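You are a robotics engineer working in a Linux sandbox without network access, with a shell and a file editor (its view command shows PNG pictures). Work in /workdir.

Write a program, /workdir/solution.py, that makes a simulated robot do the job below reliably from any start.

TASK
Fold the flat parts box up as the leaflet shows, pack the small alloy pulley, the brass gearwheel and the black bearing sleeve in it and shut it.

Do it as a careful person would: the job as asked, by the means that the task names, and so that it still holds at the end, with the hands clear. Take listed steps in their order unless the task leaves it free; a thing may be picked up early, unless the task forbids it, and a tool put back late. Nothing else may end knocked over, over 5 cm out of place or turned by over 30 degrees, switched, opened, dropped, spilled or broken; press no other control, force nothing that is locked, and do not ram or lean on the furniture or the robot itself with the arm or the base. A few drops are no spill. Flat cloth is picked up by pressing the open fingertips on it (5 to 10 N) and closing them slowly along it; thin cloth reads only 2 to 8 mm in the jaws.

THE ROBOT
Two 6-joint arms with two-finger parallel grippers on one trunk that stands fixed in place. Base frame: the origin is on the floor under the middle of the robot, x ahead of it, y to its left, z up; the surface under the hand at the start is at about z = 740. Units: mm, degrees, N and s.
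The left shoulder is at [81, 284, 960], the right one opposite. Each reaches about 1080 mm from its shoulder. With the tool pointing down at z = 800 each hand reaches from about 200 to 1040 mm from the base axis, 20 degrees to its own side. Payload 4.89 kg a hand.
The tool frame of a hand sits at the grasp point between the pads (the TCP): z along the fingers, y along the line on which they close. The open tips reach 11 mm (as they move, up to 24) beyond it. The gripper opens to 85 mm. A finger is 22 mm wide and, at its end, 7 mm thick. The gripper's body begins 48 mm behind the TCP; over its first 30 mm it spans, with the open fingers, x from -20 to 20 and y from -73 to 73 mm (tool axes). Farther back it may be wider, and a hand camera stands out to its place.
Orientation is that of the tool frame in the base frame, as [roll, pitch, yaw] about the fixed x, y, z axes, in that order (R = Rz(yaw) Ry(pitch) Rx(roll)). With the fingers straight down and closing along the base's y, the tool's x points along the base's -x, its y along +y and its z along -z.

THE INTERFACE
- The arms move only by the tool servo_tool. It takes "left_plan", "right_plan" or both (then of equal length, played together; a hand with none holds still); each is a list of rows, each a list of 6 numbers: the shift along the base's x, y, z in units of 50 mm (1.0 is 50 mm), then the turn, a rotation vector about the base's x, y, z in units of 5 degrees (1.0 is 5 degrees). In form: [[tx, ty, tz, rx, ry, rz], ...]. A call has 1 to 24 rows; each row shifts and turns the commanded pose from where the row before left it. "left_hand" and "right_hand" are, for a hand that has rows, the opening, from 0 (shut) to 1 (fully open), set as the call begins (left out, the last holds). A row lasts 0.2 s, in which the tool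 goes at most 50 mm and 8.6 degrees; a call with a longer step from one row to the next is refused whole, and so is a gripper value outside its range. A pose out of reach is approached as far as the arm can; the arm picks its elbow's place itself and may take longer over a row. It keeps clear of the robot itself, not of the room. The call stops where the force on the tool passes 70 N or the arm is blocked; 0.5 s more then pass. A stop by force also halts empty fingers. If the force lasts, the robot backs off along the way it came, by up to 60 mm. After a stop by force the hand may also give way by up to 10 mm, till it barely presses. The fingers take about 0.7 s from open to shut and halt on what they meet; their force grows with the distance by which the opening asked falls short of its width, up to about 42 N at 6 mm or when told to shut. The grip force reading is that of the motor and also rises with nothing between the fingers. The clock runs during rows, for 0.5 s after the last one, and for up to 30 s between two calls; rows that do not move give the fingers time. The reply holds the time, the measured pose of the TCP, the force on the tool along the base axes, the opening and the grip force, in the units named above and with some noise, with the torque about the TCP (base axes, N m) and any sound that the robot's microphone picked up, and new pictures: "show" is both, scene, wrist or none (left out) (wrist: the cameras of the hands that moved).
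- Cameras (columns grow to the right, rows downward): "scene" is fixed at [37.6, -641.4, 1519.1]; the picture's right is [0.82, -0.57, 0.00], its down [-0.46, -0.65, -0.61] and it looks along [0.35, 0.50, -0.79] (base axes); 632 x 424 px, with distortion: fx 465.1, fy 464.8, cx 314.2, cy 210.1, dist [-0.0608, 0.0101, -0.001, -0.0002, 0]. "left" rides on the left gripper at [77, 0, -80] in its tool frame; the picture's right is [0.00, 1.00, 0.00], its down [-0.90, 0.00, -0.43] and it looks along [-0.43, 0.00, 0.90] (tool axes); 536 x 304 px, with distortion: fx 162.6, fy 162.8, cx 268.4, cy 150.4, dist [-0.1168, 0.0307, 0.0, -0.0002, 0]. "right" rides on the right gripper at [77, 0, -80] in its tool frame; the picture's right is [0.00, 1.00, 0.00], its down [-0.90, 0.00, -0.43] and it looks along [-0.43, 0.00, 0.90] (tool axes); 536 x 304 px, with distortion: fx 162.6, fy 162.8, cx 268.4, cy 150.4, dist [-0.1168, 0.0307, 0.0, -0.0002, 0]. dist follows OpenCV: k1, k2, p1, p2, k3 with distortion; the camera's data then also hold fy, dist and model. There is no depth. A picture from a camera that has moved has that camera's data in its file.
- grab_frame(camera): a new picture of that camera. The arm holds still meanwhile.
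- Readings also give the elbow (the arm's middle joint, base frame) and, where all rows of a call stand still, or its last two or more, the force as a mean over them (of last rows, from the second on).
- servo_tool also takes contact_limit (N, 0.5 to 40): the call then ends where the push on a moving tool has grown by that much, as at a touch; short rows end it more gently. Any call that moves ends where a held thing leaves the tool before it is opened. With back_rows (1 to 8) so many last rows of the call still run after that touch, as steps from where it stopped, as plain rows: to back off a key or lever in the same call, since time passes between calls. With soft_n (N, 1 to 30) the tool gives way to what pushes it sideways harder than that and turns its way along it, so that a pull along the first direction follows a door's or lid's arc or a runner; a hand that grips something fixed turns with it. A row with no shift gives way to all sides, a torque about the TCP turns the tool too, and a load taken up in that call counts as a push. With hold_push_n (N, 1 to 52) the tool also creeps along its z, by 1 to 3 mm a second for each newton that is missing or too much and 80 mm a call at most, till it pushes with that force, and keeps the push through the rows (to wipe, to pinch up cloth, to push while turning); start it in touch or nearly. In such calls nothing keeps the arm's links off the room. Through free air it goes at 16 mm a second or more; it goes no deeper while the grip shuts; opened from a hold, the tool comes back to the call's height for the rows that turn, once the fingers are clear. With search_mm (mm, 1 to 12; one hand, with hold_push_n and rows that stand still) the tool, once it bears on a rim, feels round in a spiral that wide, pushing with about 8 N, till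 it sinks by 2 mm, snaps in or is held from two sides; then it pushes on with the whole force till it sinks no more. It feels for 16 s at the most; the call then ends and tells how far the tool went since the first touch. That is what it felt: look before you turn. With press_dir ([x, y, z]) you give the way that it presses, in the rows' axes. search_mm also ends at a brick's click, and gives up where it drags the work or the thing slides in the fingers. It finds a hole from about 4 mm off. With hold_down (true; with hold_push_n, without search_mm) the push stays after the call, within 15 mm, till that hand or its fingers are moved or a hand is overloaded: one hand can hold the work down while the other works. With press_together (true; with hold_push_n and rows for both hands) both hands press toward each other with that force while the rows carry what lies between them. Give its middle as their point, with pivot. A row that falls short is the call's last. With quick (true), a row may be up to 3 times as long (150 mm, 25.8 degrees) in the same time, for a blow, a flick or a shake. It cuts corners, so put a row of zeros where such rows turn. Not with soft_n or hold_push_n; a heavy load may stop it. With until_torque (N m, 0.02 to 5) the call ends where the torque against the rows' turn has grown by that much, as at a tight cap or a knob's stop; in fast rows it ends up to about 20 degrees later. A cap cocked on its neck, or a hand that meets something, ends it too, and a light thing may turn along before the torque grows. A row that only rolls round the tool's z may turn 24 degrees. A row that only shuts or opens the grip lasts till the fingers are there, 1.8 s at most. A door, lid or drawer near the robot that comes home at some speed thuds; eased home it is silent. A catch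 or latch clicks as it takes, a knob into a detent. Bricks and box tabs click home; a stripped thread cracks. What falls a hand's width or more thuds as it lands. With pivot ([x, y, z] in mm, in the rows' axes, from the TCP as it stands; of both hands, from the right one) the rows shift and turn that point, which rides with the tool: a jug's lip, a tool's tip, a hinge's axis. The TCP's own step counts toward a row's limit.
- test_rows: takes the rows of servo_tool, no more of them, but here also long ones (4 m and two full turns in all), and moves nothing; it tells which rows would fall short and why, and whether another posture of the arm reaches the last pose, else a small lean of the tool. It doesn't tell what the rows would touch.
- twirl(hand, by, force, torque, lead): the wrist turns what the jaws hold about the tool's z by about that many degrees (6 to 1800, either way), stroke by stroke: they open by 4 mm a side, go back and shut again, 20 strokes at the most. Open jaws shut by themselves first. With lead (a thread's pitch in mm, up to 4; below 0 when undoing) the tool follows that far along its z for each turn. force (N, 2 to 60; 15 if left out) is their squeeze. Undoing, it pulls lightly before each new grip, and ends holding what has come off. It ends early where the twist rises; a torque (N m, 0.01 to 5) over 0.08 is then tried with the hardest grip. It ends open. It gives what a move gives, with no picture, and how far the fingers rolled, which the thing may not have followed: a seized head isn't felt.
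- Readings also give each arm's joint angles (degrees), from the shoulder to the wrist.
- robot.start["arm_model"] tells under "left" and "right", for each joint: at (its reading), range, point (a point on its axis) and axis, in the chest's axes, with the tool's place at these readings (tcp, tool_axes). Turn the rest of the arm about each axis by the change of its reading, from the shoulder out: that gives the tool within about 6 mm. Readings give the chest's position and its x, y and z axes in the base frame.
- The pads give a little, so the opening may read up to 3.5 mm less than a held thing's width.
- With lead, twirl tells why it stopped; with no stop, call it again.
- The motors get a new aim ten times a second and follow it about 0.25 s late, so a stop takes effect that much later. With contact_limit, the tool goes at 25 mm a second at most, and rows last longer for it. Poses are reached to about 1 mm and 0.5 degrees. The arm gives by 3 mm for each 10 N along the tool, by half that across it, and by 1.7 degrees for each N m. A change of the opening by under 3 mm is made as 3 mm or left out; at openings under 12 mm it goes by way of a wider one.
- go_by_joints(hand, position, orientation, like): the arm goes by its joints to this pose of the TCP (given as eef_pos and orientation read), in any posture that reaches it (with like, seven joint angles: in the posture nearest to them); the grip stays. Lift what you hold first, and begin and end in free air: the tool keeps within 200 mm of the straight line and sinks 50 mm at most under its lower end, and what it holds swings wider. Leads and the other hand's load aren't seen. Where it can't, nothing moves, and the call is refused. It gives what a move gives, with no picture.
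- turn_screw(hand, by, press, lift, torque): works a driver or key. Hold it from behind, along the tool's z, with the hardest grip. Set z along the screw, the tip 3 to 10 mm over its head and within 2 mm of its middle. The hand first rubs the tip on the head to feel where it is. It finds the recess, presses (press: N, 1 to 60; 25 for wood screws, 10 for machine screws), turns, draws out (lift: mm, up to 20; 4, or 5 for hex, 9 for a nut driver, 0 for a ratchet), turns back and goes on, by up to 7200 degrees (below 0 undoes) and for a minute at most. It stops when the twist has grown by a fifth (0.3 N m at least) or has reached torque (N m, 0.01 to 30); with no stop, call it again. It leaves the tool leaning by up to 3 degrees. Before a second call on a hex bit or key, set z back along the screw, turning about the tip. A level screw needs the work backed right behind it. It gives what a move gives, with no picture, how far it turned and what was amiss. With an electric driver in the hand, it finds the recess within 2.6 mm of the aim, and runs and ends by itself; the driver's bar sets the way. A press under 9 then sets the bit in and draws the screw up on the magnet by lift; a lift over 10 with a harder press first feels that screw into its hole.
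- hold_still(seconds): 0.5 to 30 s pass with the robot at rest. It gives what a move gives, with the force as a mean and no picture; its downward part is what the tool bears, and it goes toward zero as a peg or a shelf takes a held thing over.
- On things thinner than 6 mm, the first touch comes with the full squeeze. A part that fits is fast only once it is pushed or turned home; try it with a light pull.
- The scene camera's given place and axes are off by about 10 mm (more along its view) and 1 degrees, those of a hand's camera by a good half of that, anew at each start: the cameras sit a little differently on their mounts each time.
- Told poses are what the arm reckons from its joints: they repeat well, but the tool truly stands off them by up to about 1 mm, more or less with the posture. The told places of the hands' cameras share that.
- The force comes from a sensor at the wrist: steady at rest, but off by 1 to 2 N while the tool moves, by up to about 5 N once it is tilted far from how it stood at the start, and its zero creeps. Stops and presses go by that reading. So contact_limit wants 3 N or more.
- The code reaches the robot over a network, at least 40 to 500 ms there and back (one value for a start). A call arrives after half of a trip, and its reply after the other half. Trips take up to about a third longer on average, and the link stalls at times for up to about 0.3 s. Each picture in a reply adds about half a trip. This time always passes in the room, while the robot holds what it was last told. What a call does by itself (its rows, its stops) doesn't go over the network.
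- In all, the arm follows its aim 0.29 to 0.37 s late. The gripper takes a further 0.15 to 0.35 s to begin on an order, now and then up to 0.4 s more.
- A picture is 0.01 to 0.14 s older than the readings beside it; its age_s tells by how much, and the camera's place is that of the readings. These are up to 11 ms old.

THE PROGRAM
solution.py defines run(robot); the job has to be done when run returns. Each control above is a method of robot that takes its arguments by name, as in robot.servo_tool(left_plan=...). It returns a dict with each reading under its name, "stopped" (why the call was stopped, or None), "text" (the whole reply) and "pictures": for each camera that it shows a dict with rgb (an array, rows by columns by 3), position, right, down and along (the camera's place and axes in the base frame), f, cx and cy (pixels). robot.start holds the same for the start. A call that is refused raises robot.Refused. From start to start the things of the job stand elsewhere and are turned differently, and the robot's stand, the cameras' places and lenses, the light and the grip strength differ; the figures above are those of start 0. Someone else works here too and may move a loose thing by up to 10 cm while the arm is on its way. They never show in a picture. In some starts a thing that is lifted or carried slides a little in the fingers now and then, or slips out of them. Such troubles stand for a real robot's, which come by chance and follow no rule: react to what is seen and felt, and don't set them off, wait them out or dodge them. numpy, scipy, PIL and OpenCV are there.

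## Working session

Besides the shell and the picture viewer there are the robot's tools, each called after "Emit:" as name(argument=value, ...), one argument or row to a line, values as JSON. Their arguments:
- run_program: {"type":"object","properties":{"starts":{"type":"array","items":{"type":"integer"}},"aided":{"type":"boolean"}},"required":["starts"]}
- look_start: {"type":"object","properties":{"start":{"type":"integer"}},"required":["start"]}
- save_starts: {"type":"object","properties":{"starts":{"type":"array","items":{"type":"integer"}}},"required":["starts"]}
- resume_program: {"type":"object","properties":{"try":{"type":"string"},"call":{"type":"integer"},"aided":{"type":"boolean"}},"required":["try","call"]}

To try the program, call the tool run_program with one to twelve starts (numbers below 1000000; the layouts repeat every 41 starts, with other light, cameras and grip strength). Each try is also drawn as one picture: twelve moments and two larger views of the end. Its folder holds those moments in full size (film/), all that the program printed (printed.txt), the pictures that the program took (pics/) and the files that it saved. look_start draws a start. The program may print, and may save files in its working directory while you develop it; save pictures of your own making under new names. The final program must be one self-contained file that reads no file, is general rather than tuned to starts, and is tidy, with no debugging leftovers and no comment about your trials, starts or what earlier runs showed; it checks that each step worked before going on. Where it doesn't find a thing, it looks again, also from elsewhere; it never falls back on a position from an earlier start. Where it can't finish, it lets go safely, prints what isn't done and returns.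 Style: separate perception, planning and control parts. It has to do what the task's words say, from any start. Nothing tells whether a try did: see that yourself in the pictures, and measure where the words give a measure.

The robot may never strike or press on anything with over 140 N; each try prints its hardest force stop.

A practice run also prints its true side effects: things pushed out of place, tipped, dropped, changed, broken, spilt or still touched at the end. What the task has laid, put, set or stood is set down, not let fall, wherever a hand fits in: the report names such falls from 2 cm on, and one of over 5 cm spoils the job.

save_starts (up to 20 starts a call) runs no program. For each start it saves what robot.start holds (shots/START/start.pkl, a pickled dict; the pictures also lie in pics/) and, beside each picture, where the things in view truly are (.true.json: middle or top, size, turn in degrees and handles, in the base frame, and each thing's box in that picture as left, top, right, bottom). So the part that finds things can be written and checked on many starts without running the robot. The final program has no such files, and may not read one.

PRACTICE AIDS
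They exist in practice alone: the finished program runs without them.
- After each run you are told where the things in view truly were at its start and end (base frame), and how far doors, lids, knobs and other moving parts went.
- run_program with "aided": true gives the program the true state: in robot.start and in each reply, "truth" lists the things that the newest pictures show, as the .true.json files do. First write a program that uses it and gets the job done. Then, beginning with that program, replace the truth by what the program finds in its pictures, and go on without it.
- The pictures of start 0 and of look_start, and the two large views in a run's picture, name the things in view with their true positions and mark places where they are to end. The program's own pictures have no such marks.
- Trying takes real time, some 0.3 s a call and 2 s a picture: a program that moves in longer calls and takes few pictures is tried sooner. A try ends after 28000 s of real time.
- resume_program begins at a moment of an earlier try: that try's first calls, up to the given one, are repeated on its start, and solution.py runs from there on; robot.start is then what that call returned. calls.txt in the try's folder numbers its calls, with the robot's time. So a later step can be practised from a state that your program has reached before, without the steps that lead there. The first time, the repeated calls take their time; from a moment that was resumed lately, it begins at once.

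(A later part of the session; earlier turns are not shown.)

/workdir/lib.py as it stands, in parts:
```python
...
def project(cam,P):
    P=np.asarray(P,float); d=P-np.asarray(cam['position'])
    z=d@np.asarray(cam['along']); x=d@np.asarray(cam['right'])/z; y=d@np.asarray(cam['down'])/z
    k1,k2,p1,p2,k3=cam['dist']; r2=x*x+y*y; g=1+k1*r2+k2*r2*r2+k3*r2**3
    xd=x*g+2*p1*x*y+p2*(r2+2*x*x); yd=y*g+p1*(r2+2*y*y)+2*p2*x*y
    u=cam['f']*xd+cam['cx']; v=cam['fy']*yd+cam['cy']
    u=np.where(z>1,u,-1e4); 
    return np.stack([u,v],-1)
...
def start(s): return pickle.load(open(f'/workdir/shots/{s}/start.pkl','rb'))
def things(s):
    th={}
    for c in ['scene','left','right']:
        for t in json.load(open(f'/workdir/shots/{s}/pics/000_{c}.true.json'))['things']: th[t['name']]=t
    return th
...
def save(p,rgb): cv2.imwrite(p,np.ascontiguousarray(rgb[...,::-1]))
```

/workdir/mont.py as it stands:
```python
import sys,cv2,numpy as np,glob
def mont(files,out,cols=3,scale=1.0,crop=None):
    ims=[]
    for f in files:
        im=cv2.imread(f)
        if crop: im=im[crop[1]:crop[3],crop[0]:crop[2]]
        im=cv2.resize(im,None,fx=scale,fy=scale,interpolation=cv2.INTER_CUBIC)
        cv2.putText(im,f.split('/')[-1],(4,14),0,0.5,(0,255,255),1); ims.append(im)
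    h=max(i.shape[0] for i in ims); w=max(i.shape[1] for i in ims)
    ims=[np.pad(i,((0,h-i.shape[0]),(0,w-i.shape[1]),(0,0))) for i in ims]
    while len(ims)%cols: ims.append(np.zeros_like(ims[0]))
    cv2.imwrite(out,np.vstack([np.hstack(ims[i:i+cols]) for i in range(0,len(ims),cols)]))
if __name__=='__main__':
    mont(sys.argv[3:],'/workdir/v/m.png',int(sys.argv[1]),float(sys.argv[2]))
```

View /workdir/v/m.png

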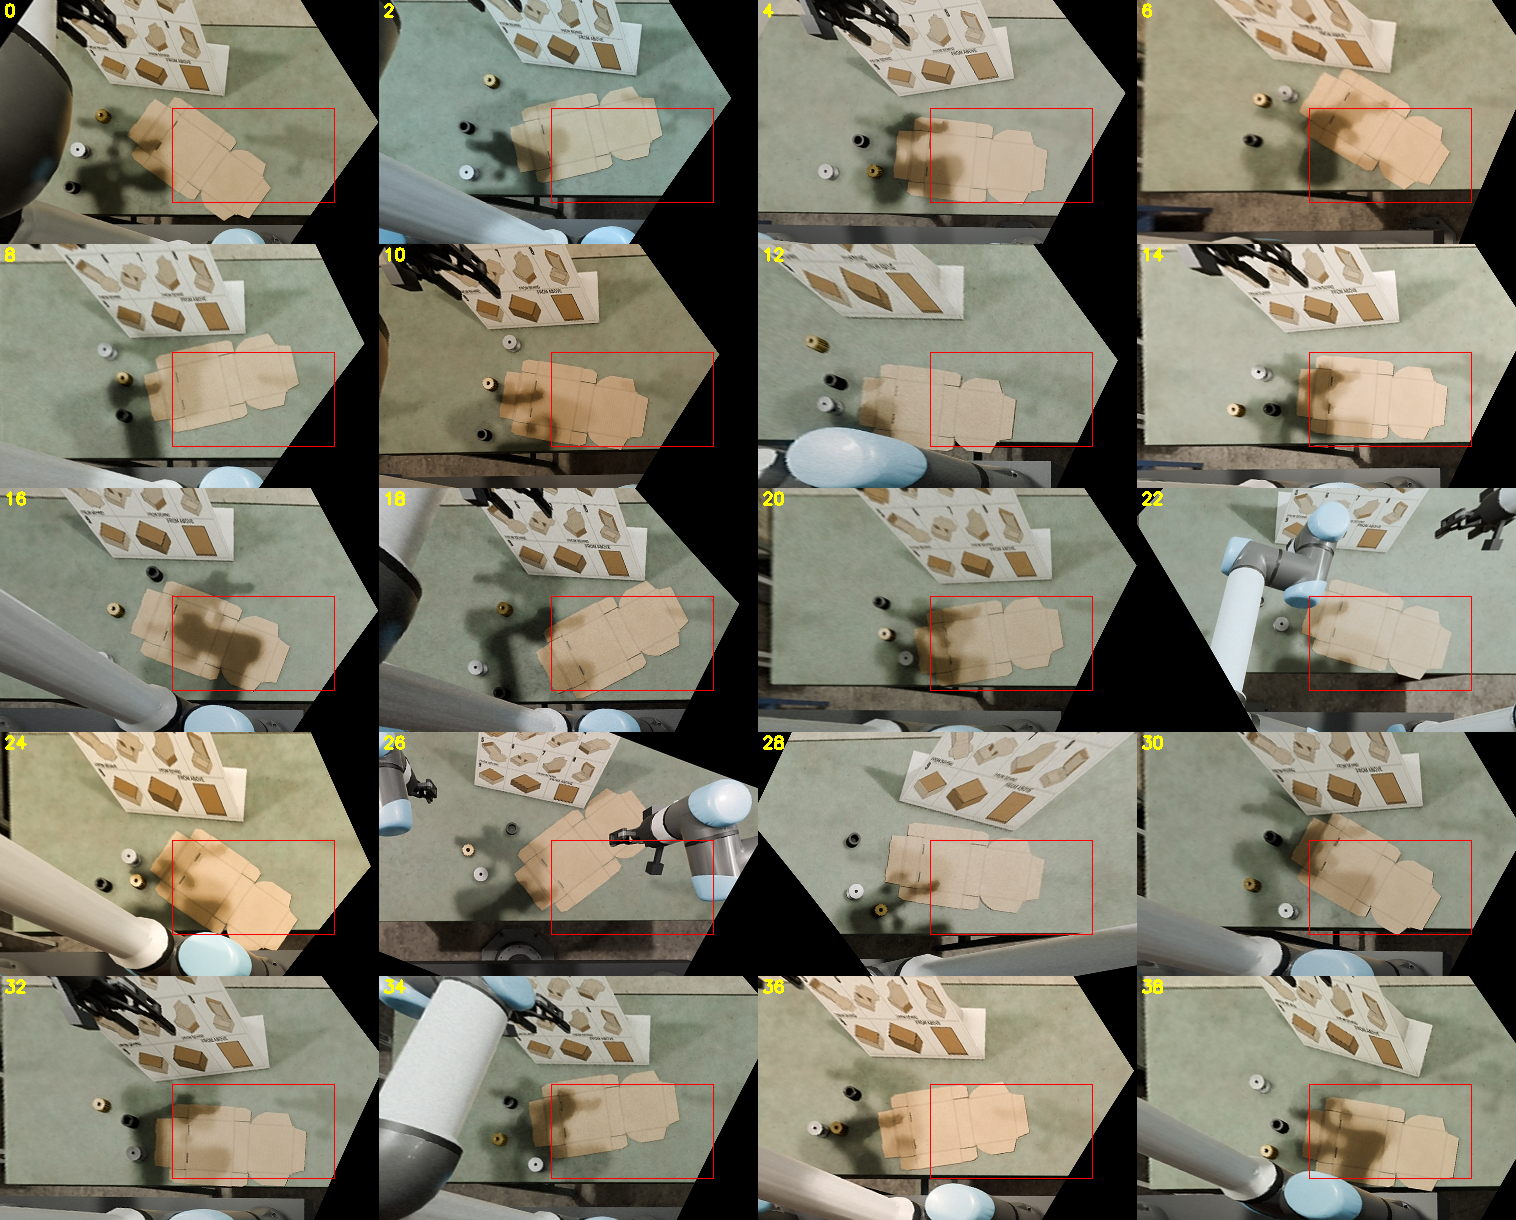

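```bash
cd /workdir && for r in 030 031 032 033 034 035 036; do echo "=== $r"; awk '/^def main/{p=1} p' runs/${r}_start1/solution.py; grep -v "^STOP stopped in row [0-9]* (.* hand): the force on the tool changed" runs/${r}_start1/printed.txt | cut -c1-170 | tail -22; done 2>&1 | head -230
```

```text
=== 030
def main(w,L,R):
    w.frame(); h=L; h.tare()
    Q=lambda y,z: A(0,y,z)
    h.set(lean(45),85,Y)
    h.go(Q(175,100),Q(150,45),Q(130,27),still=2); h.sync(); h.tare()
    h.go(*[Q(86.6+36*C(a)+1.5*S(a),1.5+36*S(a)-1.5*C(a)) for a in (45,55,65,75,82,87)],still=2); h.rp('up'); w.ang('up',('left',))
    for g,z,op in ((38,35,43),(25,33,35),(12,30,27),(0,26,18),(0,22,12)):
        h.set(lean(g),op); h.go(Q(89.3,z),turn=4,step=6,still=2); h.rp(op); w.ang('',('left',))
    w.wait(0.5)
    h.set(op=7,finger=0); h.go(Q(83.3,20),still=3); h.rp(); w.ang('',('left',))
    h.set(op=0); h.go(Q(83.3,20),still=3); h.rp(); w.ang('',('left',))
    w.wait(0.5)
    h.go(Q(83.3,15),step=1,still=3); h.rp(); w.ang('',('left',))
    h.set(op=40); h.go(Q(83.3,20),still=4); h.go(Q(83.3,110)); h.rp(); w.ang('',('left',))
    w.wait(0.5)
   up tip [ 0.1 91.2 37.6] err [0.  1.1 0.2] F [ 0.9  3.2 -0.4] M [-1.  1. -1.] op 85.1 0.2
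>> up fw=83 iw=59 lbe=-31 lfe=89 ls=86 rbe=-33 rfe=89 rs=86 wt=28 [431.0, -211.0, 741.0] 179.0 0 t 148.7
   43 tip [-0.1 90.  35.2] err [-0.1  0.4  0.3] F [-0.2  2.   1.4] M [-1. -0. -0.] op 43.6 0.7
>>  fw=85 iw=63 lbe=-31 lfe=89 ls=86 rbe=-33 rfe=89 rs=86 wt=30 [431.0, -211.0, 741.0] 179.0 0 t 151.1
   35 tip [-0.3 89.4 33.1] err [-0.2  0.6 -0. ] F [0.7 1.8 1.6] M [-2.  0. -0.] op 34.0 0.4
>>  fw=86 iw=80 lbe=-31 lfe=89 ls=86 rbe=-33 rfe=89 rs=86 wt=39 [431.0, -211.0, 741.0] 179.0 0 t 153.4
   27 tip [ 0.4 89.9 30.4] err [0.6 0.2 0.5] F [-0.2 -0.7  2.9] M [-1.  0.  0.] op 28.1 0.5
>>  fw=88 iw=95 lbe=-31 lfe=89 ls=86 rbe=-33 rfe=89 rs=86 wt=46 [431.0, -211.0, 741.0] 179.0 0 t 156.4
STOP stopped in row 5 (left hand): the held thing left the tool; the commanded pose is now the measured one
   18 tip [ 1.4 88.2 27.9] err [0. 0. 0.] F [-0.6 -3.   5.5] M [-1.  1. -0.] op 19.1 3.3
>>  fw=89 iw=110 lbe=-31 lfe=90 ls=87 rbe=-33 rfe=90 rs=87 wt=50 [431.0, -211.0, 741.0] 179.0 0 t 159.1
STOP stopped in row 4 (left hand): the held thing left the tool; the commanded pose is now the measured one
   12 tip [ 0.5 87.8 25.2] err [0. 0. 0.] F [2.7 0.2 8.3] M [-0.  1.  0.] op 10.9 6.4
>>  fw=90 iw=121 lbe=-31 lfe=90 ls=88 rbe=-33 rfe=90 rs=88 wt=55 [431.0, -211.0, 741.0] 179.0 0 t 161.2
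    tip [ 0.8 83.5 24.5] err [0.7 0.2 4.5] F [-0.4  0.8  9.4] M [0. 1. 0.] op 9.2 10.0
>>  fw=90 iw=120 lbe=-31 lfe=90 ls=88 rbe=-33 rfe=90 rs=88 wt=59 [431.0, -211.0, 741.0] 179.0 0 t 164.4
    tip [ 0.8 83.5 24.4] err [0.7 0.2 4.3] F [-0.3  0.7  9.2] M [-0.  1.  0.] op 9.2 10.3
>>  fw=90 iw=119 lbe=-31 lfe=90 ls=88 rbe=-33 rfe=90 rs=88 wt=60 [431.0, -211.0, 741.0] 179.0 0 t 171.2
    tip [ 0.9 83.3 21.6] err [0.9 0.  6.5] F [-0.5  2.2 13.9] M [ 1.  3. -0.] op 9.2 27.7
>>  fw=90 iw=119 lbe=-31 lfe=90 ls=88 rbe=-33 rfe=90 rs=88 wt=61 [431.0, -211.0, 741.0] 179.0 0 t 175.3
    tip [  0.6  83.4 110.4] err [0.5 0.1 0.4] F [-0.6  0.1  0.5] M [-0.  0. -0.] op 39.9 0.1
>>  fw=52 iw=70 lbe=-31 lfe=86 ls=88 rbe=-33 rfe=86 rs=88 wt=34 [432.0, -203.0, 741.0] 179.0 0 t 178.7
=== 031
def main(w,L,R):
    w.frame(); h=L; h.op=12; h.zero=np.zeros(3)
    LX=lambda g: orient((-S(g),0,-C(g)),-X)
    h.set(LX(0),12,0)
    h.go(A(0,83.3,27),still=2); h.rp()
    h.set(LX(40)); h.go(A(-35,83.3,32),turn=4,still=3); h.rp(); w.ang('',('left',))
    for z in range(29,9,-3):
        h.go(A(-35,83.3,z),still=3); h.rp(z); w.ang('',('left',))
        if h.F()[2]>45: break
    w.wait(2); w.ang('',('left','right','scene'))
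    h.set(op=40); h.by((0,0,0),still=4); h.by((30,0,90)); h.rp(); w.ang('',('left',))
    w.wait(0.5)
>> frame fw=90 iw=121 lbe=-31 lfe=90 ls=88 rbe=-33 rfe=90 rs=88 [431.0, -211.0, 742.0] 179.0 0 t 162.8
    tip [-0.  82.7 26.7] err [-0.2 -0.5 -0.3] F [ 1.9 -0.7 -1.9] M [-0.  1.  0.] op 10.9 6.0
    tip [-34.9  82.3  32.3] err [-0.  -0.9  0.3] F [ 1.1 -1.3 -0.2] M [ 1.  1. -1.] op 12.9 4.3
>>  fw=90 iw=120 lbe=-31 lfe=90 ls=88 rbe=-33 rfe=90 rs=88 wt=52 [401.0, -210.0, 741.0] -179.0 0 t 168.6
   29 tip [-34.6  82.1  30.9] err [ 0.3 -1.1  1.9] F [0.2 0.2 4.1] M [ 1.  2. -1.] op 12.9 3.5
>>  fw=90 iw=121 lbe=-31 lfe=90 ls=88 rbe=-33 rfe=90 rs=88 wt=52 [401.0, -210.0, 741.0] -179.0 0 t 170.6
STOP stopped in row 3 (left hand): the held thing left the tool; the commanded pose is now the measured one
   26 tip [-34.5  82.2  27.1] err [0. 0. 0.] F [0.9 0.1 4.1] M [ 0.  2. -1.] op 12.9 3.7
>>  fw=90 iw=121 lbe=-31 lfe=90 ls=88 rbe=-33 rfe=90 rs=88 wt=53 [401.0, -210.0, 741.0] -179.0 0 t 172.4
   23 tip [-35.   82.9  24.5] err [-0.  -0.3  1.5] F [ 1.5 -2.4  3. ] M [ 0.  2. -1.] op 11.9 2.4
>>  fw=90 iw=120 lbe=-31 lfe=90 ls=88 rbe=-33 rfe=90 rs=88 wt=54 [401.0, -210.0, 741.0] -179.0 0 t 174.4
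   20 tip [-34.7  83.1  21.4] err [ 0.3 -0.1  1.4] F [ 0.4 -0.4  3.9] M [ 1.  1. -1.] op 12.5 3.5
>>  fw=90 iw=120 lbe=-31 lfe=90 ls=88 rbe=-33 rfe=90 rs=88 wt=54 [401.0, -209.0, 741.0] -179.0 0 t 176.4
   17 tip [-34.5  83.1  18.1] err [ 0.4 -0.   1.2] F [ 1.6 -0.6  3.2] M [ 0.  1. -1.] op 12.5 3.0
>>  fw=90 iw=120 lbe=-31 lfe=90 ls=88 rbe=-33 rfe=90 rs=88 wt=55 [401.0, -209.0, 741.0] -179.0 0 t 178.4
   14 tip [-34.4  83.2  14.8] err [ 0.6 -0.   0.8] F [ 0.5 -0.2  3.6] M [ 1.  1. -1.] op 12.5 2.8
>>  fw=90 iw=120 lbe=-31 lfe=90 ls=88 rbe=-33 rfe=90 rs=88 wt=55 [401.0, -209.0, 741.0] -179.0 0 t 180.4
   11 tip [-35.   83.4  12. ] err [-0.   0.2  1. ] F [ 1.1 -1.2  3. ] M [ 1.  1. -1.] op 11.9 3.4
>>  fw=90 iw=120 lbe=-31 lfe=90 ls=88 rbe=-33 rfe=90 rs=88 wt=56 [401.0, -209.0, 741.0] -179.0 0 t 182.4
>>  fw=90 iw=120 lbe=-31 lfe=90 ls=88 rbe=-33 rfe=90 rs=88 wt=56 [401.0, -209.0, 741.0] -179.0 0 t 185.4
    tip [ -3.7  83.6 102.6] err [0.3 0.5 0.5] F [ 0.6 -1.  -0.5] M [ 1.  1. -1.] op 39.9 0.0
>>  fw=52 iw=72 lbe=-31 lfe=86 ls=88 rbe=-33 rfe=86 rs=88 [407.0, -197.0, 741.0] 177.0 0 t 190.1
=== 032
def main(w,L,R):
    w.frame(); h=L; h.op=12; h.zero=np.zeros(3)
    LX=lambda g: orient((-S(g),0,-C(g)),-X)
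    h.set(LX(40),12,0); h.rp(); x=h.tip()[0]
    h.set(LX(56)); h.go(A(x,83.3,30),turn=4,still=3); h.rp(); w.ang('',('left',))
    for z in range(27,5,-3):
        h.go(A(x,83.3,z),still=3); h.rp(z); w.ang('',('left',))
        if h.F()[2]>45: break
    w.wait(2); w.ang('',('left','right','scene'))
    h.set(op=40); h.by((0,0,0),still=4); h.by((30,0,90)); h.rp(); w.ang('',('left',))
    w.wait(0.5)
STOP stopped in row 4 (left hand): the held thing left the tool; the commanded pose is now the measured one
    tip [-2.2 82.8 31.4] err [0. 0. 0.] F [ 0.2 -1.6  1.8] M [ 1.  1. -2.] op 12.5 3.2
>>  fw=90 iw=120 lbe=-31 lfe=90 ls=88 rbe=-33 rfe=90 rs=88 wt=53 [400.0, -209.0, 741.0] -179.0 0 t 170.9
   27 tip [-1.9 82.8 28.6] err [-0.  -0.5  1.6] F [ 0.4 -1.3  3.6] M [ 1.  1. -2.] op 12.5 3.1
>>  fw=90 iw=121 lbe=-31 lfe=90 ls=88 rbe=-33 rfe=90 rs=88 wt=53 [400.0, -209.0, 741.0] -179.0 0 t 172.9
   24 tip [-1.3 82.7 27.7] err [ 0.4 -0.6  3.9] F [-1.   0.1 10.8] M [ 1. -2. -2.] op 12.5 3.2
>>  fw=90 iw=120 lbe=-31 lfe=90 ls=88 rbe=-33 rfe=90 rs=88 wt=54 [400.0, -209.0, 741.0] -179.0 0 t 174.9
   21 tip [-1.  82.9 26.1] err [ 0.6 -0.5  5.5] F [-0.8  0.1 16.7] M [ 1. -5. -3.] op 12.5 3.1
>>  fw=90 iw=117 lbe=-31 lfe=90 ls=88 rbe=-33 rfe=90 rs=88 wt=57 [400.0, -209.0, 741.0] -179.0 0 t 176.9
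   18 tip [-0.9 82.6 25.1] err [ 0.6 -0.8  7.6] F [-2.1  0.7 21.9] M [ 1. -8. -3.] op 12.9 4.0
>>  fw=90 iw=108 lbe=-31 lfe=90 ls=88 rbe=-33 rfe=90 rs=88 wt=67 [400.0, -209.0, 742.0] -179.0 0 t 178.8
   15 tip [-0.3 82.5 23.8] err [ 1.  -0.9  9.5] F [-4.2  2.6 29.4] M [  1. -11.  -2.] op 12.9 4.6
>>  fw=90 iw=106 lbe=-31 lfe=90 ls=88 rbe=-33 rfe=90 rs=88 wt=70 [401.0, -209.0, 741.0] -179.0 0 t 180.8
   12 tip [ 0.1 82.3 23.1] err [ 1.3 -1.1 12. ] F [-3.8  3.1 35.8] M [  1. -14.  -2.] op 12.9 4.7
>>  fw=90 iw=106 lbe=-31 lfe=90 ls=88 rbe=-33 rfe=90 rs=88 wt=70 [401.0, -210.0, 741.0] -179.0 0 t 182.8
   9 tip [ 0.6 81.8 22.6] err [ 1.7 -1.5 14.6] F [-5.3  4.4 42. ] M [  1. -17.  -2.] op 12.9 4.5
>>  fw=90 iw=106 lbe=-31 lfe=90 ls=88 rbe=-33 rfe=90 rs=88 wt=70 [401.0, -210.0, 741.0] -179.0 0 t 184.8
   6 tip [ 1.1 81.8 21.5] err [ 2.  -1.5 16.8] F [-7.5  5.  49.5] M [  1. -20.  -1.] op 12.9 4.4
>>  fw=90 iw=105 lbe=-31 lfe=90 ls=88 rbe=-33 rfe=90 rs=88 wt=70 [402.0, -210.0, 741.0] -178.0 0 t 186.8
>>  fw=90 iw=105 lbe=-31 lfe=90 ls=88 rbe=-33 rfe=90 rs=88 wt=70 [402.0, -210.0, 741.0] -178.0 0 t 189.9
    tip [29.1 82.9 97.5] err [-0.3 -0.3  0.7] F [ 0.1 -0.9 -0.4] M [ 1.  1. -2.] op 40.3 0.1
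>>  fw=52 iw=72 lbe=-31 ls=88 rbe=-33 rfe=86 rs=88 [409.0, -202.0, 741.0] 179.0 0 t 194.6
=== 033
def main(w,L,R):
    w.frame(); h=L; h.op=12; h.zero=np.zeros(3)
    LX=lambda g: orient((-S(g),0,-C(g)),-X)
    h.set(LX(56),12,0); h.rp(); x=h.tip()[0]
    h.set(op=8); h.by((0,0,0),still=3); h.rp(); w.ang('',('left',))
    h.set(op=0); h.by((0,0,0),still=3); h.rp(); w.ang('',('left',))
    for k in range(6):
        h.by((0,0,-3),still=3); h.rp(k); w.ang('',('left',))
        if h.F()[2]>50: break
    w.wait(2); w.ang('',('left','right','scene'))
    h.set(op=40); h.by((0,0,0),still=4); h.by((30,0,90)); h.rp(); w.ang('',('left',))
    w.wait(0.5)
>> frame fw=90 iw=107 lbe=-31 lfe=90 ls=88 rbe=-33 rfe=90 rs=88 wt=68 [400.0, -209.0, 742.0] -179.0 0 t 179.1
    tip [ 1.  81.8 25. ] err [0. 0. 0.] F [-2.3  0.9 21.4] M [ 1. -8. -3.] op 12.9 4.1
    tip [ 1.1 81.5 24.8] err [ 0.1 -0.2 -0.2] F [-2.6  1.1 22.2] M [ 1. -7. -3.] op 10.9 10.1
>>  fw=90 iw=109 lbe=-31 lfe=90 ls=88 rbe=-33 rfe=90 rs=88 wt=69 [402.0, -211.0, 742.0] -178.0 0 t 181.5
    tip [ 1.3 81.  24.2] err [ 0.3 -0.7 -0.7] F [-2.7  1.4 22.3] M [  2. -15.  -3.] op 9.9 27.8
>>  fw=90 iw=111 lbe=-31 lfe=90 ls=88 rbe=-33 rfe=90 rs=88 wt=69 [402.0, -212.0, 742.0] -178.0 0 t 183.9
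   0 tip [ 1.7 81.1 23.7] err [ 0.6 -0.6  1.9] F [-2.8 -0.7 27.8] M [  2. -15.   1.] op 9.6 27.7
>>  fw=90 iw=110 lbe=-31 lfe=90 ls=88 rbe=-33 rfe=90 rs=88 wt=70 [402.0, -211.0, 742.0] -178.0 0 t 185.8
   1 tip [ 2.1 80.9 23.7] err [ 1.  -0.8  4.9] F [-3.6  2.4 37. ] M [ 3. -5. -7.] op 9.6 27.3
>>  fw=90 iw=107 lbe=-31 lfe=90 ls=88 rbe=-33 rfe=90 rs=88 wt=73 [402.0, -211.0, 742.0] -178.0 0 t 187.9
TEXT ['heard: click, click']
   2 tip [ 2.2 80.9 22.9] err [ 1.1 -0.8  7.1] F [-4.6  3.3 43. ] M [  3. -14.  -0.] op 9.9 27.5
>>  fw=90 iw=101 lbe=-31 lfe=90 ls=89 rbe=-33 rfe=90 rs=89 wt=80 [402.0, -211.0, 742.0] -178.0 0 t 189.8
   3 tip [ 2.3 80.8 22.5] err [ 1.2 -0.9  9.7] F [-4.   3.3 51.9] M [  3. -13.   0.] op 9.9 27.8
>>  fw=90 iw=98 lbe=-31 lfe=90 ls=89 rbe=-33 rfe=90 rs=89 wt=83 [402.0, -212.0, 742.0] -178.0 0 t 191.9
>>  fw=90 iw=94 lbe=-31 lfe=90 ls=89 rbe=-33 rfe=90 rs=89 wt=86 [402.0, -212.0, 742.0] -178.0 0 t 194.9
    tip [30.8 81.7 97.5] err [-1.2  0.1 -6.8] F [ 0.4 -1.4 -0.8] M [ 1.  1. -2.] op 40.3 0.2
>>  fw=90 iw=94 lbe=-31 ls=89 rbe=-33 rfe=90 rs=89 wt=85 [403.0, -212.0, 741.0] -178.0 0 t 200.7
=== 034
def main(w,L,R):
    w.frame(); L.op=0; L.set(LX(56),0,0)
    R.by((0,-20,60)); R.set(orient(-Z,-Y),0,0); R.go((0,-200,200))
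    L.set(op=30); L.by((0,0,5),still=2); L.set(LX(0)); L.go(A(0,83.3,25),still=2); L.set(op=0); L.by((0,0,0),still=4); L.sync(); L.rp()
    L.by((0,0,3))
    w.o=A(450,-270,740); w.R=rot(Z,15); L.go(A(0,83.3,28),step=15,turn=3); L.tare(); L.go(A(0,83.3,16),step=3,still=3); L.rp('held'); w.ang('moved',('left','right'))
    for sx in (1,-1): ear(w,R,sx,-1,150)
    w.ang('ears',('right',))
    R.set(orient(-Z,-Y),85,0); R.go((0,-380,150))
    L.go(A(0,83.3,25)); L.set(op=40); L.by((0,0,0),still=3); L.go(A(0,83.3,130))
    w.frame(('left','right')); w.wait(0.5)
    L.set(orient((0,-S(28),-C(28)),Y),0,0); L.go((0,-225,130),(0,-225,18),still=3); L.press(47)
    w.ang('held',('left','right')); w.wait(0.5)
    for sx in (-1,1): flap(w,R,A(87*sx,-262,0),X*sx,44,-Y,168,shift=-Y*8); w.ang('wing',('right',))
    w.wait(0.5)
>> frame fw=90 iw=95 lbe=-31 ls=89 rbe=-33 rfe=90 rs=89 wt=86 [402.0, -212.0, 742.0] -178.0 0 t 194.9
    tip [-3.7 85.6  8.1] err [0. 0. 0.] F [ 0.5  0.5 -0.4] M [-1.  1. -0.] op 9.2 27.7
   held tip [ 0.1 83.3 16.7] err [-0.   0.1  0.6] F [-0.1 -0.9 -0. ] M [-1.  1.  0.] op 9.2 27.7
>> moved fw=90 iw=93 lbe=-31 ls=89 rbe=-33 rfe=90 rs=89 wt=87 [443.0, -272.0, 750.0] -165.0 3 t 211.7
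   ear tip [ 61.9 -52.9  12.6] err [ 1.2 -0.6 -0.4] F [-1.3 -2.2  2.4] M [ 2. -2. -0.] op 0.0 21.2
>> ear fw=90 iw=94 lbe=166 ls=89 rbe=-33 rfe=90 rs=89 wt=87 [444.0, -272.0, 748.0] -164.0 2 t 217.6
TEXT ["right hand out of reach, approached as far as the arm can: row 5 (row 5: the arm would meet the robot's body; short by 9.0 mm and 1.0 degrees)"]
SHORT right [ 354.5 -425.   855.2] [ 410.9 -337.8  776.2]
>> quit fw=90 iw=94 lbe=95 ls=89 rbe=-33 rfe=90 rlw=1 rs=89 wt=87 [443.0, -272.0, 749.0] -165.0 2 t 225.6
=== 035
def main(w,L,R):
    import re
    w.o=A(0,0,740); w.R=np.eye(3)
    for nm,O in (('v cam-Y',orient(-Z,-Y)),('v cam+X',orient(-Z,X)),('v cam-X',orient(-Z,-X)),('leanY15',orient((0,S(15),-C(15)),-Y)),('leanY35',orient((0,S(35),-C(35)),-Y))):
        for y in (-150,-300,-400,-500,-600):
            R.set(O,0,0)
            P=[R.pose((520,y,120)),R.pose((520,y,10))]+[R.pose((x,y,10)) for x in range(440,219,-10)][:22]
            r=w.r.test_rows(right_plan=R.rows(P))
            print(nm,y,r['text'][:260].replace('\n',' | '))
v cam-Y -500 right hand would fall short: row 16, 17, 18, 19, 20, 21, 22, 23, 24 (row 16: the arm would meet the robot's body; short by 10.0 mm and 0.0 degrees; another p
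v cam-Y -600 right hand would fall short: row 21, 22, 23, 24 (row 21: the arm would meet the robot's body; short by 4.0 mm and 0.0 degrees; no clear posture reaches the l
v cam+X -150 right hand would fall short: row 1, 2, 3, 4, 5, 6, 7, 8, 9, 10, 11, 12, 13, 14, 15, 16, 17, 18, 19, 20, 21, 22, 23, 24 (row 1: joint 6 at its end (1 is at th
v cam+X -300 right hand would fall short: row 2, 3, 4, 5, 6, 7, 8, 9, 10, 11, 12, 13, 14, 15, 16, 17, 18, 19, 20, 21, 22, 23, 24 (row 2: joint 6 at its end (1 is at the s
v cam+X -400 right hand would fall short: row 15, 16, 17, 18, 19, 20, 21, 22, 23, 24 (row 15: the arm would meet the robot's body; short by 11.0 mm and 0.0 degrees; no cl
v cam+X -500 right hand would fall short: row 16, 17, 18, 19, 20, 21, 22, 23, 24 (row 16: the arm would meet the robot's body; short by 10.0 mm and 0.0 degrees; another p
v cam+X -600 right hand would fall short: row 21, 22, 23, 24 (row 21: the arm would meet the robot's body; short by 4.0 mm and 0.0 degrees; no clear posture reaches the l
v cam-X -150 every row is in reach
v cam-X -300 right hand would fall short: row 17, 18, 19, 20, 21, 22, 23, 24 (row 17: the arm would meet the robot's body; short by 4.0 mm and 0.0 degrees; another postur
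v cam-X -400 right hand would fall short: row 15, 16, 17, 18, 19, 20, 21, 22, 23, 24 (row 15: the arm would meet the robot's body; short by 11.0 mm and 0.0 degrees; no cl
v cam-X -500 right hand would fall short: row 16, 17, 18, 19, 20, 21, 22, 23, 24 (row 16: the arm would meet the robot's body; short by 10.0 mm and 0.0 degrees; another p
v cam-X -600 right hand would fall short: row 21, 22, 23, 24 (row 21: the arm would meet the robot's body; short by 4.0 mm and 0.0 degrees; no clear posture reaches the l
leanY15 -150 right hand would fall short: row 23, 24 (row 23: the arm would meet the robot's body; short by 10.0 mm and 0.0 degrees; no clear posture reaches the last pos
leanY15 -300 right hand would fall short: row 15, 16, 17, 18, 19, 20, 21, 22, 23, 24 (row 15: the arm would meet the robot's body; short by 9.0 mm and 0.0 degrees; no cle
leanY15 -400 right hand would fall short: row 15, 16, 17, 18, 19, 20, 21, 22, 23, 24 (row 15: the arm would meet the robot's body; short by 8.0 mm and 0.0 degrees; no cle
leanY15 -500 right hand would fall short: row 19, 20, 21, 22, 23, 24 (row 19: the arm would meet the robot's body; short by 4.0 mm and 0.0 degrees; another posture of the
leanY15 -600 every row is in reach
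leanY35 -150 right hand would fall short: row 16, 17, 18, 19, 20, 21, 22, 23, 24 (row 16: the arm would meet the robot's body; short by 6.0 mm and 0.0 degrees; no clear p
leanY35 -300 right hand would fall short: row 15, 16, 17, 18, 19, 20, 21, 22, 23, 24 (row 15: the arm would meet the robot's body; short by 11.0 mm and 0.0 degrees; no cl
leanY35 -400 right hand would fall short: row 19, 20, 21, 22, 23, 24 (row 19: the arm would meet the robot's body; short by 6.0 mm and 0.0 degrees; no clear posture reach
leanY35 -500 right hand would fall short: row 24 (row 24: the arm would meet the robot's body; short by 9.0 mm and 0.0 degrees; no clear posture reaches the last pose fro
leanY35 -600 every row is in reach
=== 036
def main(w,L,R):
    w.frame(); L.op=0; L.set(LX(56),0,0)
    R.by((0,-20,60)); R.sync(); R.set(orient(-Z,-Y),0,0); R.go((0,-200,200))
    L.by((0,0,17),still=2); L.set(op=30); L.by((0,0,0),still=4); L.sync(); L.set(LX(0)); L.go(A(0,83.3,25),still=2); L.set(op=0); L.by((0,0,0),still=4); L.rp()
    L.by((0,0,3))
    w.o=A(460,-270,740); w.R=rot(Z,15); L.go(A(0,83.3,28),step=15,turn=3); L.tare(); L.go(A(0,83.3,15),step=3,still=3); L.rp('held'); w.ang('moved',('left','right'))
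    for sx in (1,-1): back_ear(w,R,sx)
    w.ang('ears',('right',))
    R.set(orient(-Z,-Y),85,0); R.go((0,-380,150))
    L.go(A(0,83.3,25)); L.set(op=40); L.by((0,0,0),still=3); L.go(A(0,83.3,130))
    w.frame(('left','right')); w.wait(0.5)
    L.set(orient((0,-S(28),-C(28)),Y),0,0); L.go((0,-225,130),(0,-225,18),still=3); L.press(47)
    w.ang('held',('left','right')); w.wait(0.5)
    for sx in (-1,1): flap(w,R,A(87*sx,-262,0),X*sx,44,-Y,168,shift=-Y*8); w.ang('wing',('right',))
    w.wait(0.5)
>> frame fw=90 iw=95 lbe=-31 ls=89 rbe=-33 rfe=90 rs=89 wt=86 [402.0, -212.0, 742.0] -178.0 0 t 194.9
    tip [-1.9 83.2 22.7] err [-1.5 -0.  -1.5] F [ 0.8  0.6 -0.5] M [-1.  2.  0.] op 9.6 28.0
   held tip [-1.9 83.2 22.8] err [-1.4 -0.1  7.7] F [-2.1  4.8 16.9] M [1. 4. 0.] op 9.6 27.5
>> moved fw=90 iw=95 lbe=-31 ls=89 rbe=-33 rfe=90 rs=89 wt=85 [459.0, -270.0, 741.0] -165.0 0 t 214.6
   ear tip [ 59.3 -53.3  20.9] err [ 0.1 -0.2  0.9] F [-0.9 -0.8  0. ] M [ 0. -0. -0.] op 0.0 21.0
>> ear fw=90 iw=95 lbe=154 ls=89 rbe=-33 rfe=90 rs=89 wt=85 [459.0, -271.0, 742.0] -165.0 0 t 221.7
   ear tip [-58.9 -54.   20.5] err [ 0.2 -0.8  0.5] F [ 0.5 -0.8 -0.1] M [ 1. -0. -0.] op 0.0 20.4
>> ear fw=90 iw=95 lbe=89 ls=89 rbe=150 rfe=90 rs=89 wt=85 [460.0, -271.0, 742.0] -165.0 0 t 232.4
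>> ears fw=90 iw=95 lbe=89 ls=89 rbe=85 rfe=90 rs=89 wt=85 [460.0, -271.0, 742.0] -165.0 0 t 237.5
>> frame fw=90 iw=95 lbe=89 ls=89 rbe=85 rs=89 wt=84 [459.0, -270.0, 741.0] -165.0 0 t 245.0
SHORT left [ 510.8 -475.6  768.3] [ 509.5 -473.4  741.1]
>> quit iw=95 lbe=89 ls=89 rbe=85 rs=89 [459.0, -270.0, 742.0] -165.0 0 t 261.7
```

```bash
cd /workdir && cut -c1-170 runs/029_start1/printed.txt
```

```text
   press3 tip [  0.5 -15.2   8.3] err [ 2.4 -0.9 13.9] F [-1.2  0.8 46.4] M [ 2. -1. -0.] op 0.0 17.9
   table tip [-152.9   24.8   -0.1] err [ 0.3 -0.2  1.8] F [0.3 0.7 2.9] M [-1.  2.  0.] op 85.1 0.4
   edge tip [-143.6   24.5   -0.1] err [-2.2 -0.5  1.1] F [-7.   0.7  3.5] M [-1.  2. -0.] op 85.5 0.2
   load tip [-143.4   24.5   -0.1] err [-5.6 -0.6  0.8] F [-15.6   0.6   4.4] M [-1.  3. -0.] op 85.5 0.4
   top tip [-126.    24.7   38.1] err [-4.5 -0.4  2.3] F [-13.6   0.7   8.6] M [-0.  5. -1.] op 85.5 0.8
   over tip [-58.7  39.7  23.5] err [-3.6 -0.4  6.4] F [-14.    3.7  18.9] M [2. 3. 1.] op 0.0 21.8
>> side rbe=-33 rfe=-33 rs=91 [431.0, -211.0, 741.0] 179.0 0 t 43.4
   table tip [153.6  25.1  -0.3] err [ 0.2 -0.1  1.6] F [-0.5  1.5  4.2] M [-1. -1.  1.] op 85.5 1.3
   edge tip [145.1  25.    0.3] err [ 3.7 -0.   1. ] F [11.6  1.   0.8] M [-1. -1. -0.] op 85.5 0.8
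   load tip [144.8  25.1   0.3] err [5.5 0.1 0.9] F [14.1  0.2  1. ] M [-1. -1. -0.] op 85.5 1.3
   top tip [126.2  25.5  39.4] err [3.7 0.2 2.1] F [9.  1.8 4.4] M [ 0. -2.  1.] op 85.5 1.0
   over tip [60.3 39.3 25. ] err [ 3.6 -0.9  8. ] F [ 8.8  2.3 17. ] M [ 1.  0. -1.] op 0.0 20.8
>> side lbe=-31 lfe=-31 ls=90 rbe=-33 rfe=-33 rs=91 [430.0, -211.0, 741.0] 179.0 0 t 74.5
   ear tip [55.9 55.6 12.3] err [-1.1 -0.6 -0.7] F [-0.4  1.5  0.8] M [-2.  1. -0.] op 0.0 21.4
>> ear lbe=-31 lfe=143 ls=88 rbe=-33 rfe=-33 rs=91 [430.0, -211.0, 741.0] 179.0 0 t 79.4
   ear tip [-57.6  55.   12.1] err [-0.6 -1.2 -0.9] F [0.3 0.4 0.5] M [ 0.  1. -0.] op 0.0 21.2
>> ear lbe=-31 lfe=81 ls=86 rbe=-33 rfe=146 rs=88 [430.0, -211.0, 741.0] 179.0 0 t 89.7
>> ears lbe=-31 lfe=81 ls=86 rbe=-33 rfe=83 rs=87 [430.0, -211.0, 741.0] 179.0 0 t 98.1
   table tip [  0.2 204.7  -0. ] err [ 0.3 -0.4  1.9] F [-0.4 -0.6  3.3] M [2. 0. 0.] op 85.1 0.4
   edge tip [ -0.  197.4  -0.1] err [-0.   4.   0.7] F [ 0.1 12.5  3.6] M [ 2.  1. -0.] op 85.5 0.6
   load tip [ -0.1 197.2  -0.2] err [0.1 5.1 0.4] F [-2.  17.2  4.9] M [3. 1. 0.] op 85.5 0.0
   top tip [ -0.1 168.3  46.9] err [0.  2.3 2.6] F [-0.5  7.3  7.4] M [4. 1. 0.] op 85.5 0.3
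    tip [ 0.6 75.2 80. ] err [0.5 0.2 1. ] F [1.  1.  2.2] M [-1.  2.  0.] op 0.0 21.9
>> wall up fw=89 iw=38 lbe=-31 lfe=89 ls=84 rbe=-33 rfe=90 rs=85 wt=6 [431.0, -212.0, 741.0] 179.0 0 t 125.3
   (69, 69) tip [ 0.3 69.1 71.5] err [0.2 0.1 2.5] F [0.2 1.2 5.2] M [-0.  1.  0.] op 0.0 21.6
>>  fw=90 iw=51 lbe=-31 lfe=91 ls=84 rbe=-33 rfe=90 rs=85 wt=12 [431.0, -212.0, 741.0] 179.0 0 t 127.3
   (65, 58) tip [ 0.5 64.9 61.2] err [ 0.4 -0.1  3.2] F [-0.6  2.6  7.5] M [-0.  1.  0.] op 0.0 18.1
>>  fw=91 iw=70 lbe=-31 lfe=91 ls=84 rbe=-33 rfe=91 rs=85 wt=22 [431.0, -212.0, 741.0] 179.0 0 t 129.3
   (64, 48) tip [ 0.7 62.8 52.1] err [ 0.7 -1.2  4.1] F [-0.2 -0.2  8.9] M [-1.  0.  0.] op 0.0 22.2
>>  fw=91 iw=77 lbe=-31 lfe=93 ls=84 rbe=-33 rfe=92 rs=85 wt=42 [431.0, -212.0, 741.0] 179.0 0 t 131.3
   (66, 40) tip [ 1.1 63.2 46.3] err [ 1.1 -2.7  6.3] F [-0.5 -2.8 14.3] M [0. 2. 0.] op 0.0 21.6
>>  fw=88 iw=90 lbe=-31 lfe=89 ls=85 rbe=-33 rfe=89 rs=85 wt=46 [431.0, -212.0, 741.0] 179.0 0 t 133.3
   (70, 34) tip [ 1.3 64.2 44.5] err [ 1.1 -5.5 10.5] F [ -0.  -12.2  20.2] M [-1.  2.  0.] op 0.0 21.1
>>  fw=88 iw=99 lbe=-31 lfe=89 ls=86 rbe=-33 rfe=89 rs=86 wt=47 [431.0, -211.0, 741.0] 179.0 0 t 135.1
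>> released fw=52 iw=59 lbe=-31 lfe=85 ls=87 rbe=-33 rfe=85 rs=87 wt=28 [431.0, -211.0, 741.0] 179.0 0 t 141.2
```

```bash
cd /workdir && python3 - <<'EOF'
import lib, numpy as np, cv2
def tf(s):
    b=lib.things(s)['flat parts box']; a=np.radians(b['yaw']-180)
    return np.array(b['centre'][:2]),np.array([[np.cos(a),-np.sin(a)],[np.sin(a),np.cos(a)]])
rng=np.random.default_rng(0)
rows=[]
for s in range(0,44):
    d=lib.start(s); o,R=tf(s); out=[]
    for cam in ('scene','right','left'):
        c=d['pictures'][cam]; im=cv2.GaussianBlur(c['rgb'].astype(np.float32),(0,0),1)+1
        def samp(P):
            uv=lib.project(c,np.c_[P,np.full(len(P),741)]); ok=(uv[:,0]>2)&(uv[:,1]>2)&(uv[:,0]<im.shape[1]-2)&(uv[:,1]<im.shape[0]-2)
            v=im[uv[ok,1].astype(int),uv[ok,0].astype(int)]
            if len(v)<20: return [np.nan]*3
            return [np.median(np.log(v[:,0]/v[:,1])),np.median(np.log(v[:,2]/v[:,1])),np.median(v[:,1])]
        card=samp(rng.uniform([-70,-300],[70,170],(500,2))@R.T+o)
        tab=samp(np.r_[rng.uniform([-60,-480],[60,-380],(200,2))@R.T+o,rng.uniform([300,150],[600,420],(300,2))])
        out+=card+tab
    rows.append(out)
    if s%3==0: print(s,np.round(out,2))
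np.set_printoptions(precision=2,suppress=True,linewidth=200)
r=np.array(rows); print(np.nanmin(r,0)); print(np.nanmax(r,0))
for k in (0,6,12): print(np.nanmin(r[:,k]-r[:,k+3]),np.nanmax(r[:,k]-r[:,k+3]),np.nanmin(r[:,k+1]-r[:,k+4]),np.nanmax(r[:,k+1]-r[:,k+4]))
EOF
python3 mont.py 3 1 $(for s in 1 2 6 12 22 24 26 32 39; do echo shots/$s/pics/000_right.png; done)
```

```text
0 [ 1.3000e-01 -2.2000e-01  1.6805e+02 -1.0000e-02 -2.6000e-01  8.3780e+01
  1.4000e-01 -2.4000e-01  1.5332e+02  0.0000e+00 -2.4000e-01  1.1865e+02
  1.9000e-01 -2.8000e-01  1.6194e+02  4.0000e-02 -2.5000e-01  1.3766e+02]
3 [ 1.2000e-01 -2.6000e-01  1.5253e+02 -6.0000e-02 -1.5000e-01  1.4791e+02
  1.4000e-01 -2.7000e-01  1.3855e+02 -6.0000e-02 -1.4000e-01  1.3968e+02
  2.2000e-01 -4.5000e-01  1.2236e+02 -1.0000e-02 -1.7000e-01  1.5654e+02]
6 [ 1.7000e-01 -2.0000e-01  1.8845e+02  4.0000e-02 -1.9000e-01  1.6393e+02
  1.6000e-01 -1.8000e-01  1.7380e+02         nan         nan         nan
  2.0000e-01 -3.3000e-01  1.4068e+02 -0.0000e+00 -1.8000e-01  1.4730e+02]
9 [ 1.4000e-01 -2.1000e-01  1.8931e+02 -1.0000e-02 -1.4000e-01  1.6134e+02
  1.1000e-01 -2.1000e-01  1.6755e+02 -4.0000e-02 -1.6000e-01  1.3412e+02
  1.4000e-01 -2.3000e-01  1.6892e+02 -3.0000e-02 -2.2000e-01  1.2316e+02]
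12 [ 8.0000e-02 -1.3000e-01  1.7216e+02 -4.0000e-02 -1.0000e-01  1.5118e+02
  7.0000e-02 -1.3000e-01  1.9083e+02 -5.0000e-02 -1.1000e-01  1.6416e+02
  7.0000e-02 -1.2000e-01  1.7953e+02 -6.0000e-02 -1.5000e-01  1.2653e+02]
15 [ 9.0000e-02 -1.2000e-01  1.9491e+02 -0.0000e+00 -1.3000e-01  1.6238e+02
  1.0000e-01 -1.2000e-01  1.9245e+02 -1.0000e-02 -1.3000e-01  1.6013e+02
  1.2000e-01 -1.4000e-01  1.8628e+02  2.0000e-02 -1.4000e-01  1.5431e+02]
18 [ 1.2000e-01 -1.7000e-01  1.7009e+02 -5.0000e-02 -1.3000e-01  1.4124e+02
  1.1000e-01 -1.9000e-01  1.5392e+02 -5.0000e-02 -1.4000e-01  1.3008e+02
         nan         nan         nan  6.0000e-02 -1.8000e-01  1.3982e+02]
21 [ 1.5000e-01 -2.0000e-01  1.6733e+02  1.0000e-02 -1.8000e-01  1.4332e+02
  1.4000e-01 -1.9000e-01  1.7548e+02 -0.0000e+00 -1.7000e-01  1.5690e+02
  1.2000e-01 -1.9000e-01  1.4125e+02 -3.0000e-02 -1.5000e-01  1.3129e+02]
24 [ 1.8000e-01 -2.6000e-01  1.9930e+02  5.0000e-02 -2.3000e-01  1.7527e+02
  2.2000e-01 -3.6000e-01  1.5667e+02  3.0000e-02 -2.3000e-01  1.5796e+02
  1.8000e-01 -3.4000e-01  1.4549e+02 -1.0000e-02 -2.1000e-01  1.4707e+02]
27 [ 3.0000e-02 -1.7000e-01  1.6302e+02 -1.6000e-01 -6.0000e-02  1.4292e+02
  1.4000e-01 -2.9000e-01  1.1806e+02 -8.0000e-02 -1.0000e-01  1.0382e+02
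  2.0000e-01 -3.5000e-01  1.3081e+02 -2.0000e-02 -1.4000e-01  1.3071e+02]
30 [ 1.1000e-01 -1.7000e-01  1.6477e+02 -4.0000e-02 -1.2000e-01  1.4826e+02
  2.0000e-01 -2.5000e-01  1.4045e+02         nan         nan         nan
  1.7000e-01 -3.0000e-01  1.3195e+02 -4.0000e-02 -1.1000e-01  1.5252e+02]
33 [ 1.8000e-01 -2.8000e-01  1.3763e+02 -1.0000e-02 -1.5000e-01  1.3281e+02
  7.0000e-02 -1.6000e-01  1.8186e+02 -9.0000e-02 -9.0000e-02  1.6114e+02
  1.1000e-01 -2.9000e-01  1.3618e+02 -1.0000e-01 -1.0000e-01  1.4494e+02]
36 [ 1.6000e-01 -1.9000e-01  1.9588e+02  3.0000e-02 -1.9000e-01  1.5652e+02
  9.0000e-02 -1.5000e-01  1.8233e+02 -4.0000e-02 -1.3000e-01  1.5437e+02
  1.6000e-01 -2.5000e-01  1.7298e+02  1.0000e-02 -1.6000e-01  1.6678e+02]
39 [ 1.9000e-01 -3.5000e-01  1.4046e+02 -1.0000e-02 -1.7000e-01  1.5326e+02
         nan         nan         nan -2.0000e-02 -1.6000e-01  1.7979e+02
  1.7000e-01 -4.3000e-01  1.2339e+02 -6.0000e-02 -1.4000e-01  1.6203e+02]
42 [ 1.2000e-01 -2.1000e-01  1.7255e+02 -2.0000e-02 -1.7000e-01  1.5865e+02
         nan         nan         nan         nan         nan         nan
  3.1000e-01 -6.0000e-01  8.7040e+01  2.0000e-02 -2.0000e-01  1.3710e+02]
[  0.02  -0.41  96.24  -0.16  -0.27  83.78   0.07  -0.38 113.71  -0.09  -0.24 103.82   0.06  -0.6   61.55  -0.1   -0.26  83.65]
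[  0.21  -0.09 233.64   0.05  -0.06 207.2    0.22  -0.1  222.8    0.03  -0.09 197.86   0.32  -0.11 200.23   0.06  -0.08 211.37]
0.06572135165333748 0.24757874011993408 -0.314476378262043 0.0509808212518692
0.09683673456311226 0.22218366712331772 -0.18444223701953888 0.007133401930332184
0.10674537159502506 0.2980968561023474 -0.4374914765357971 0.028409786522388458
```

View /workdir/v/m.png

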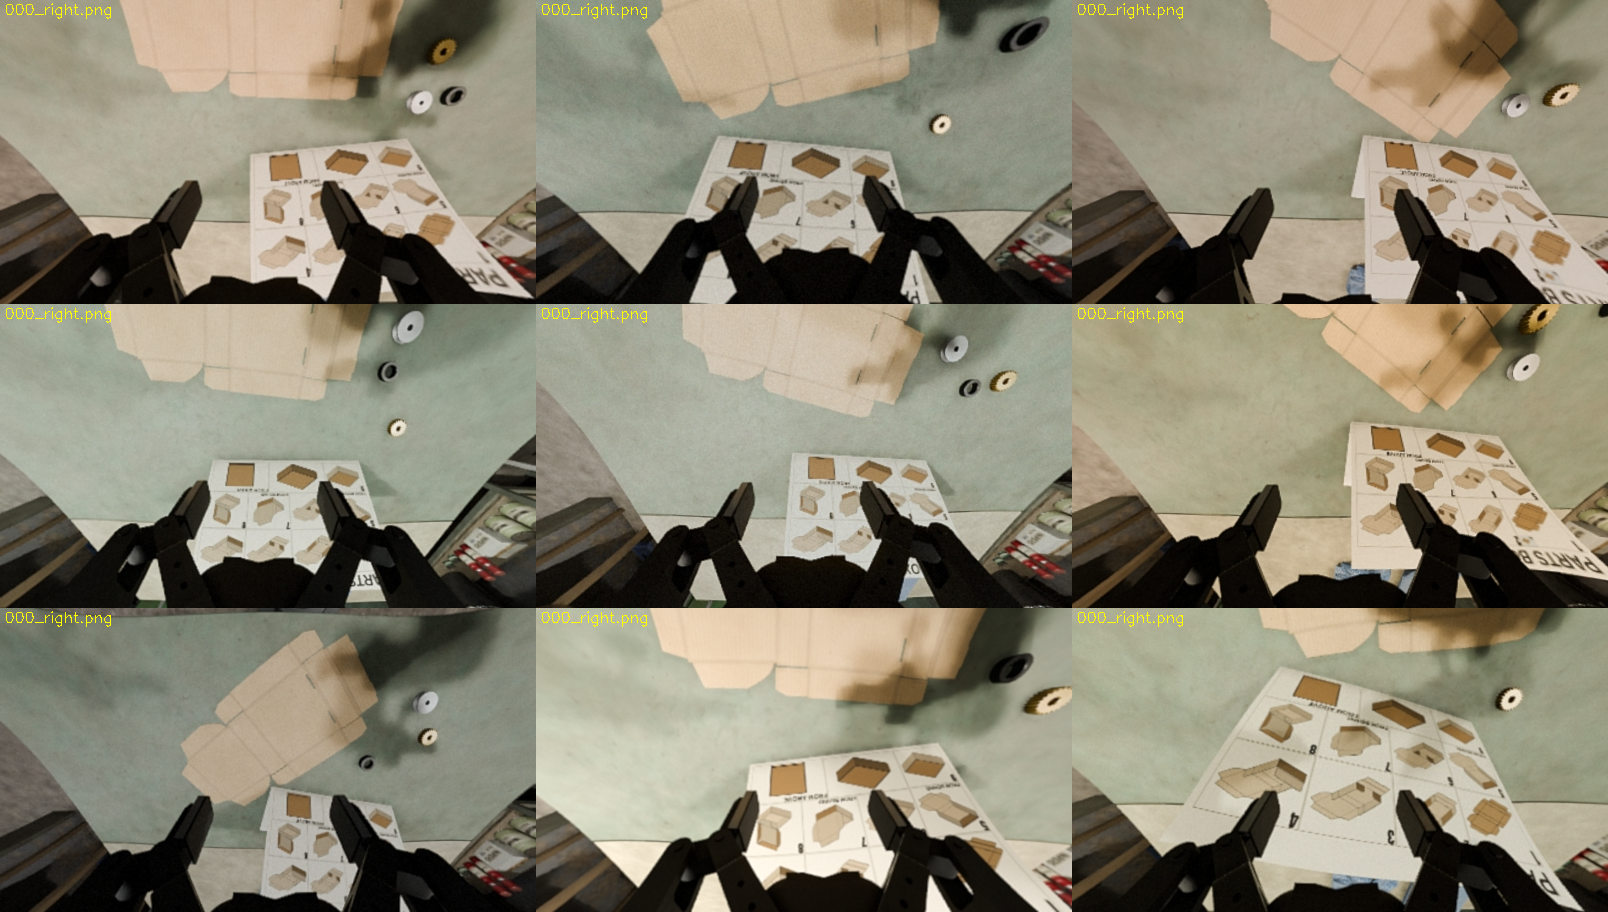

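```bash
cd /workdir && python3 - <<'EOF'
import lib, numpy as np, cv2
rows=[]
for s,cam in ((22,'right'),(26,'right'),(32,'right'),(6,'right'),(24,'right')):
    c=lib.start(s)['pictures'][cam]; im=np.log(cv2.GaussianBlur(c['rgb'].astype(np.float32),(0,0),1)+6)
    w=im[...,0]-im[...,1]; g=im[...,1]-(im[...,0]*0.7+im[...,2]*0.3)
    f=lambda a,lo,hi: cv2.applyColorMap(np.clip((a-lo)/(hi-lo)*255,0,255).astype(np.uint8),cv2.COLORMAP_TURBO)[...,::-1]
    rows.append(np.hstack([c['rgb'],f(w,-0.12,0.2),f(g,-0.08,0.12)])[:240])
lib.save('v/m.png',np.vstack(rows))
EOF
```

```text
(no output)
```

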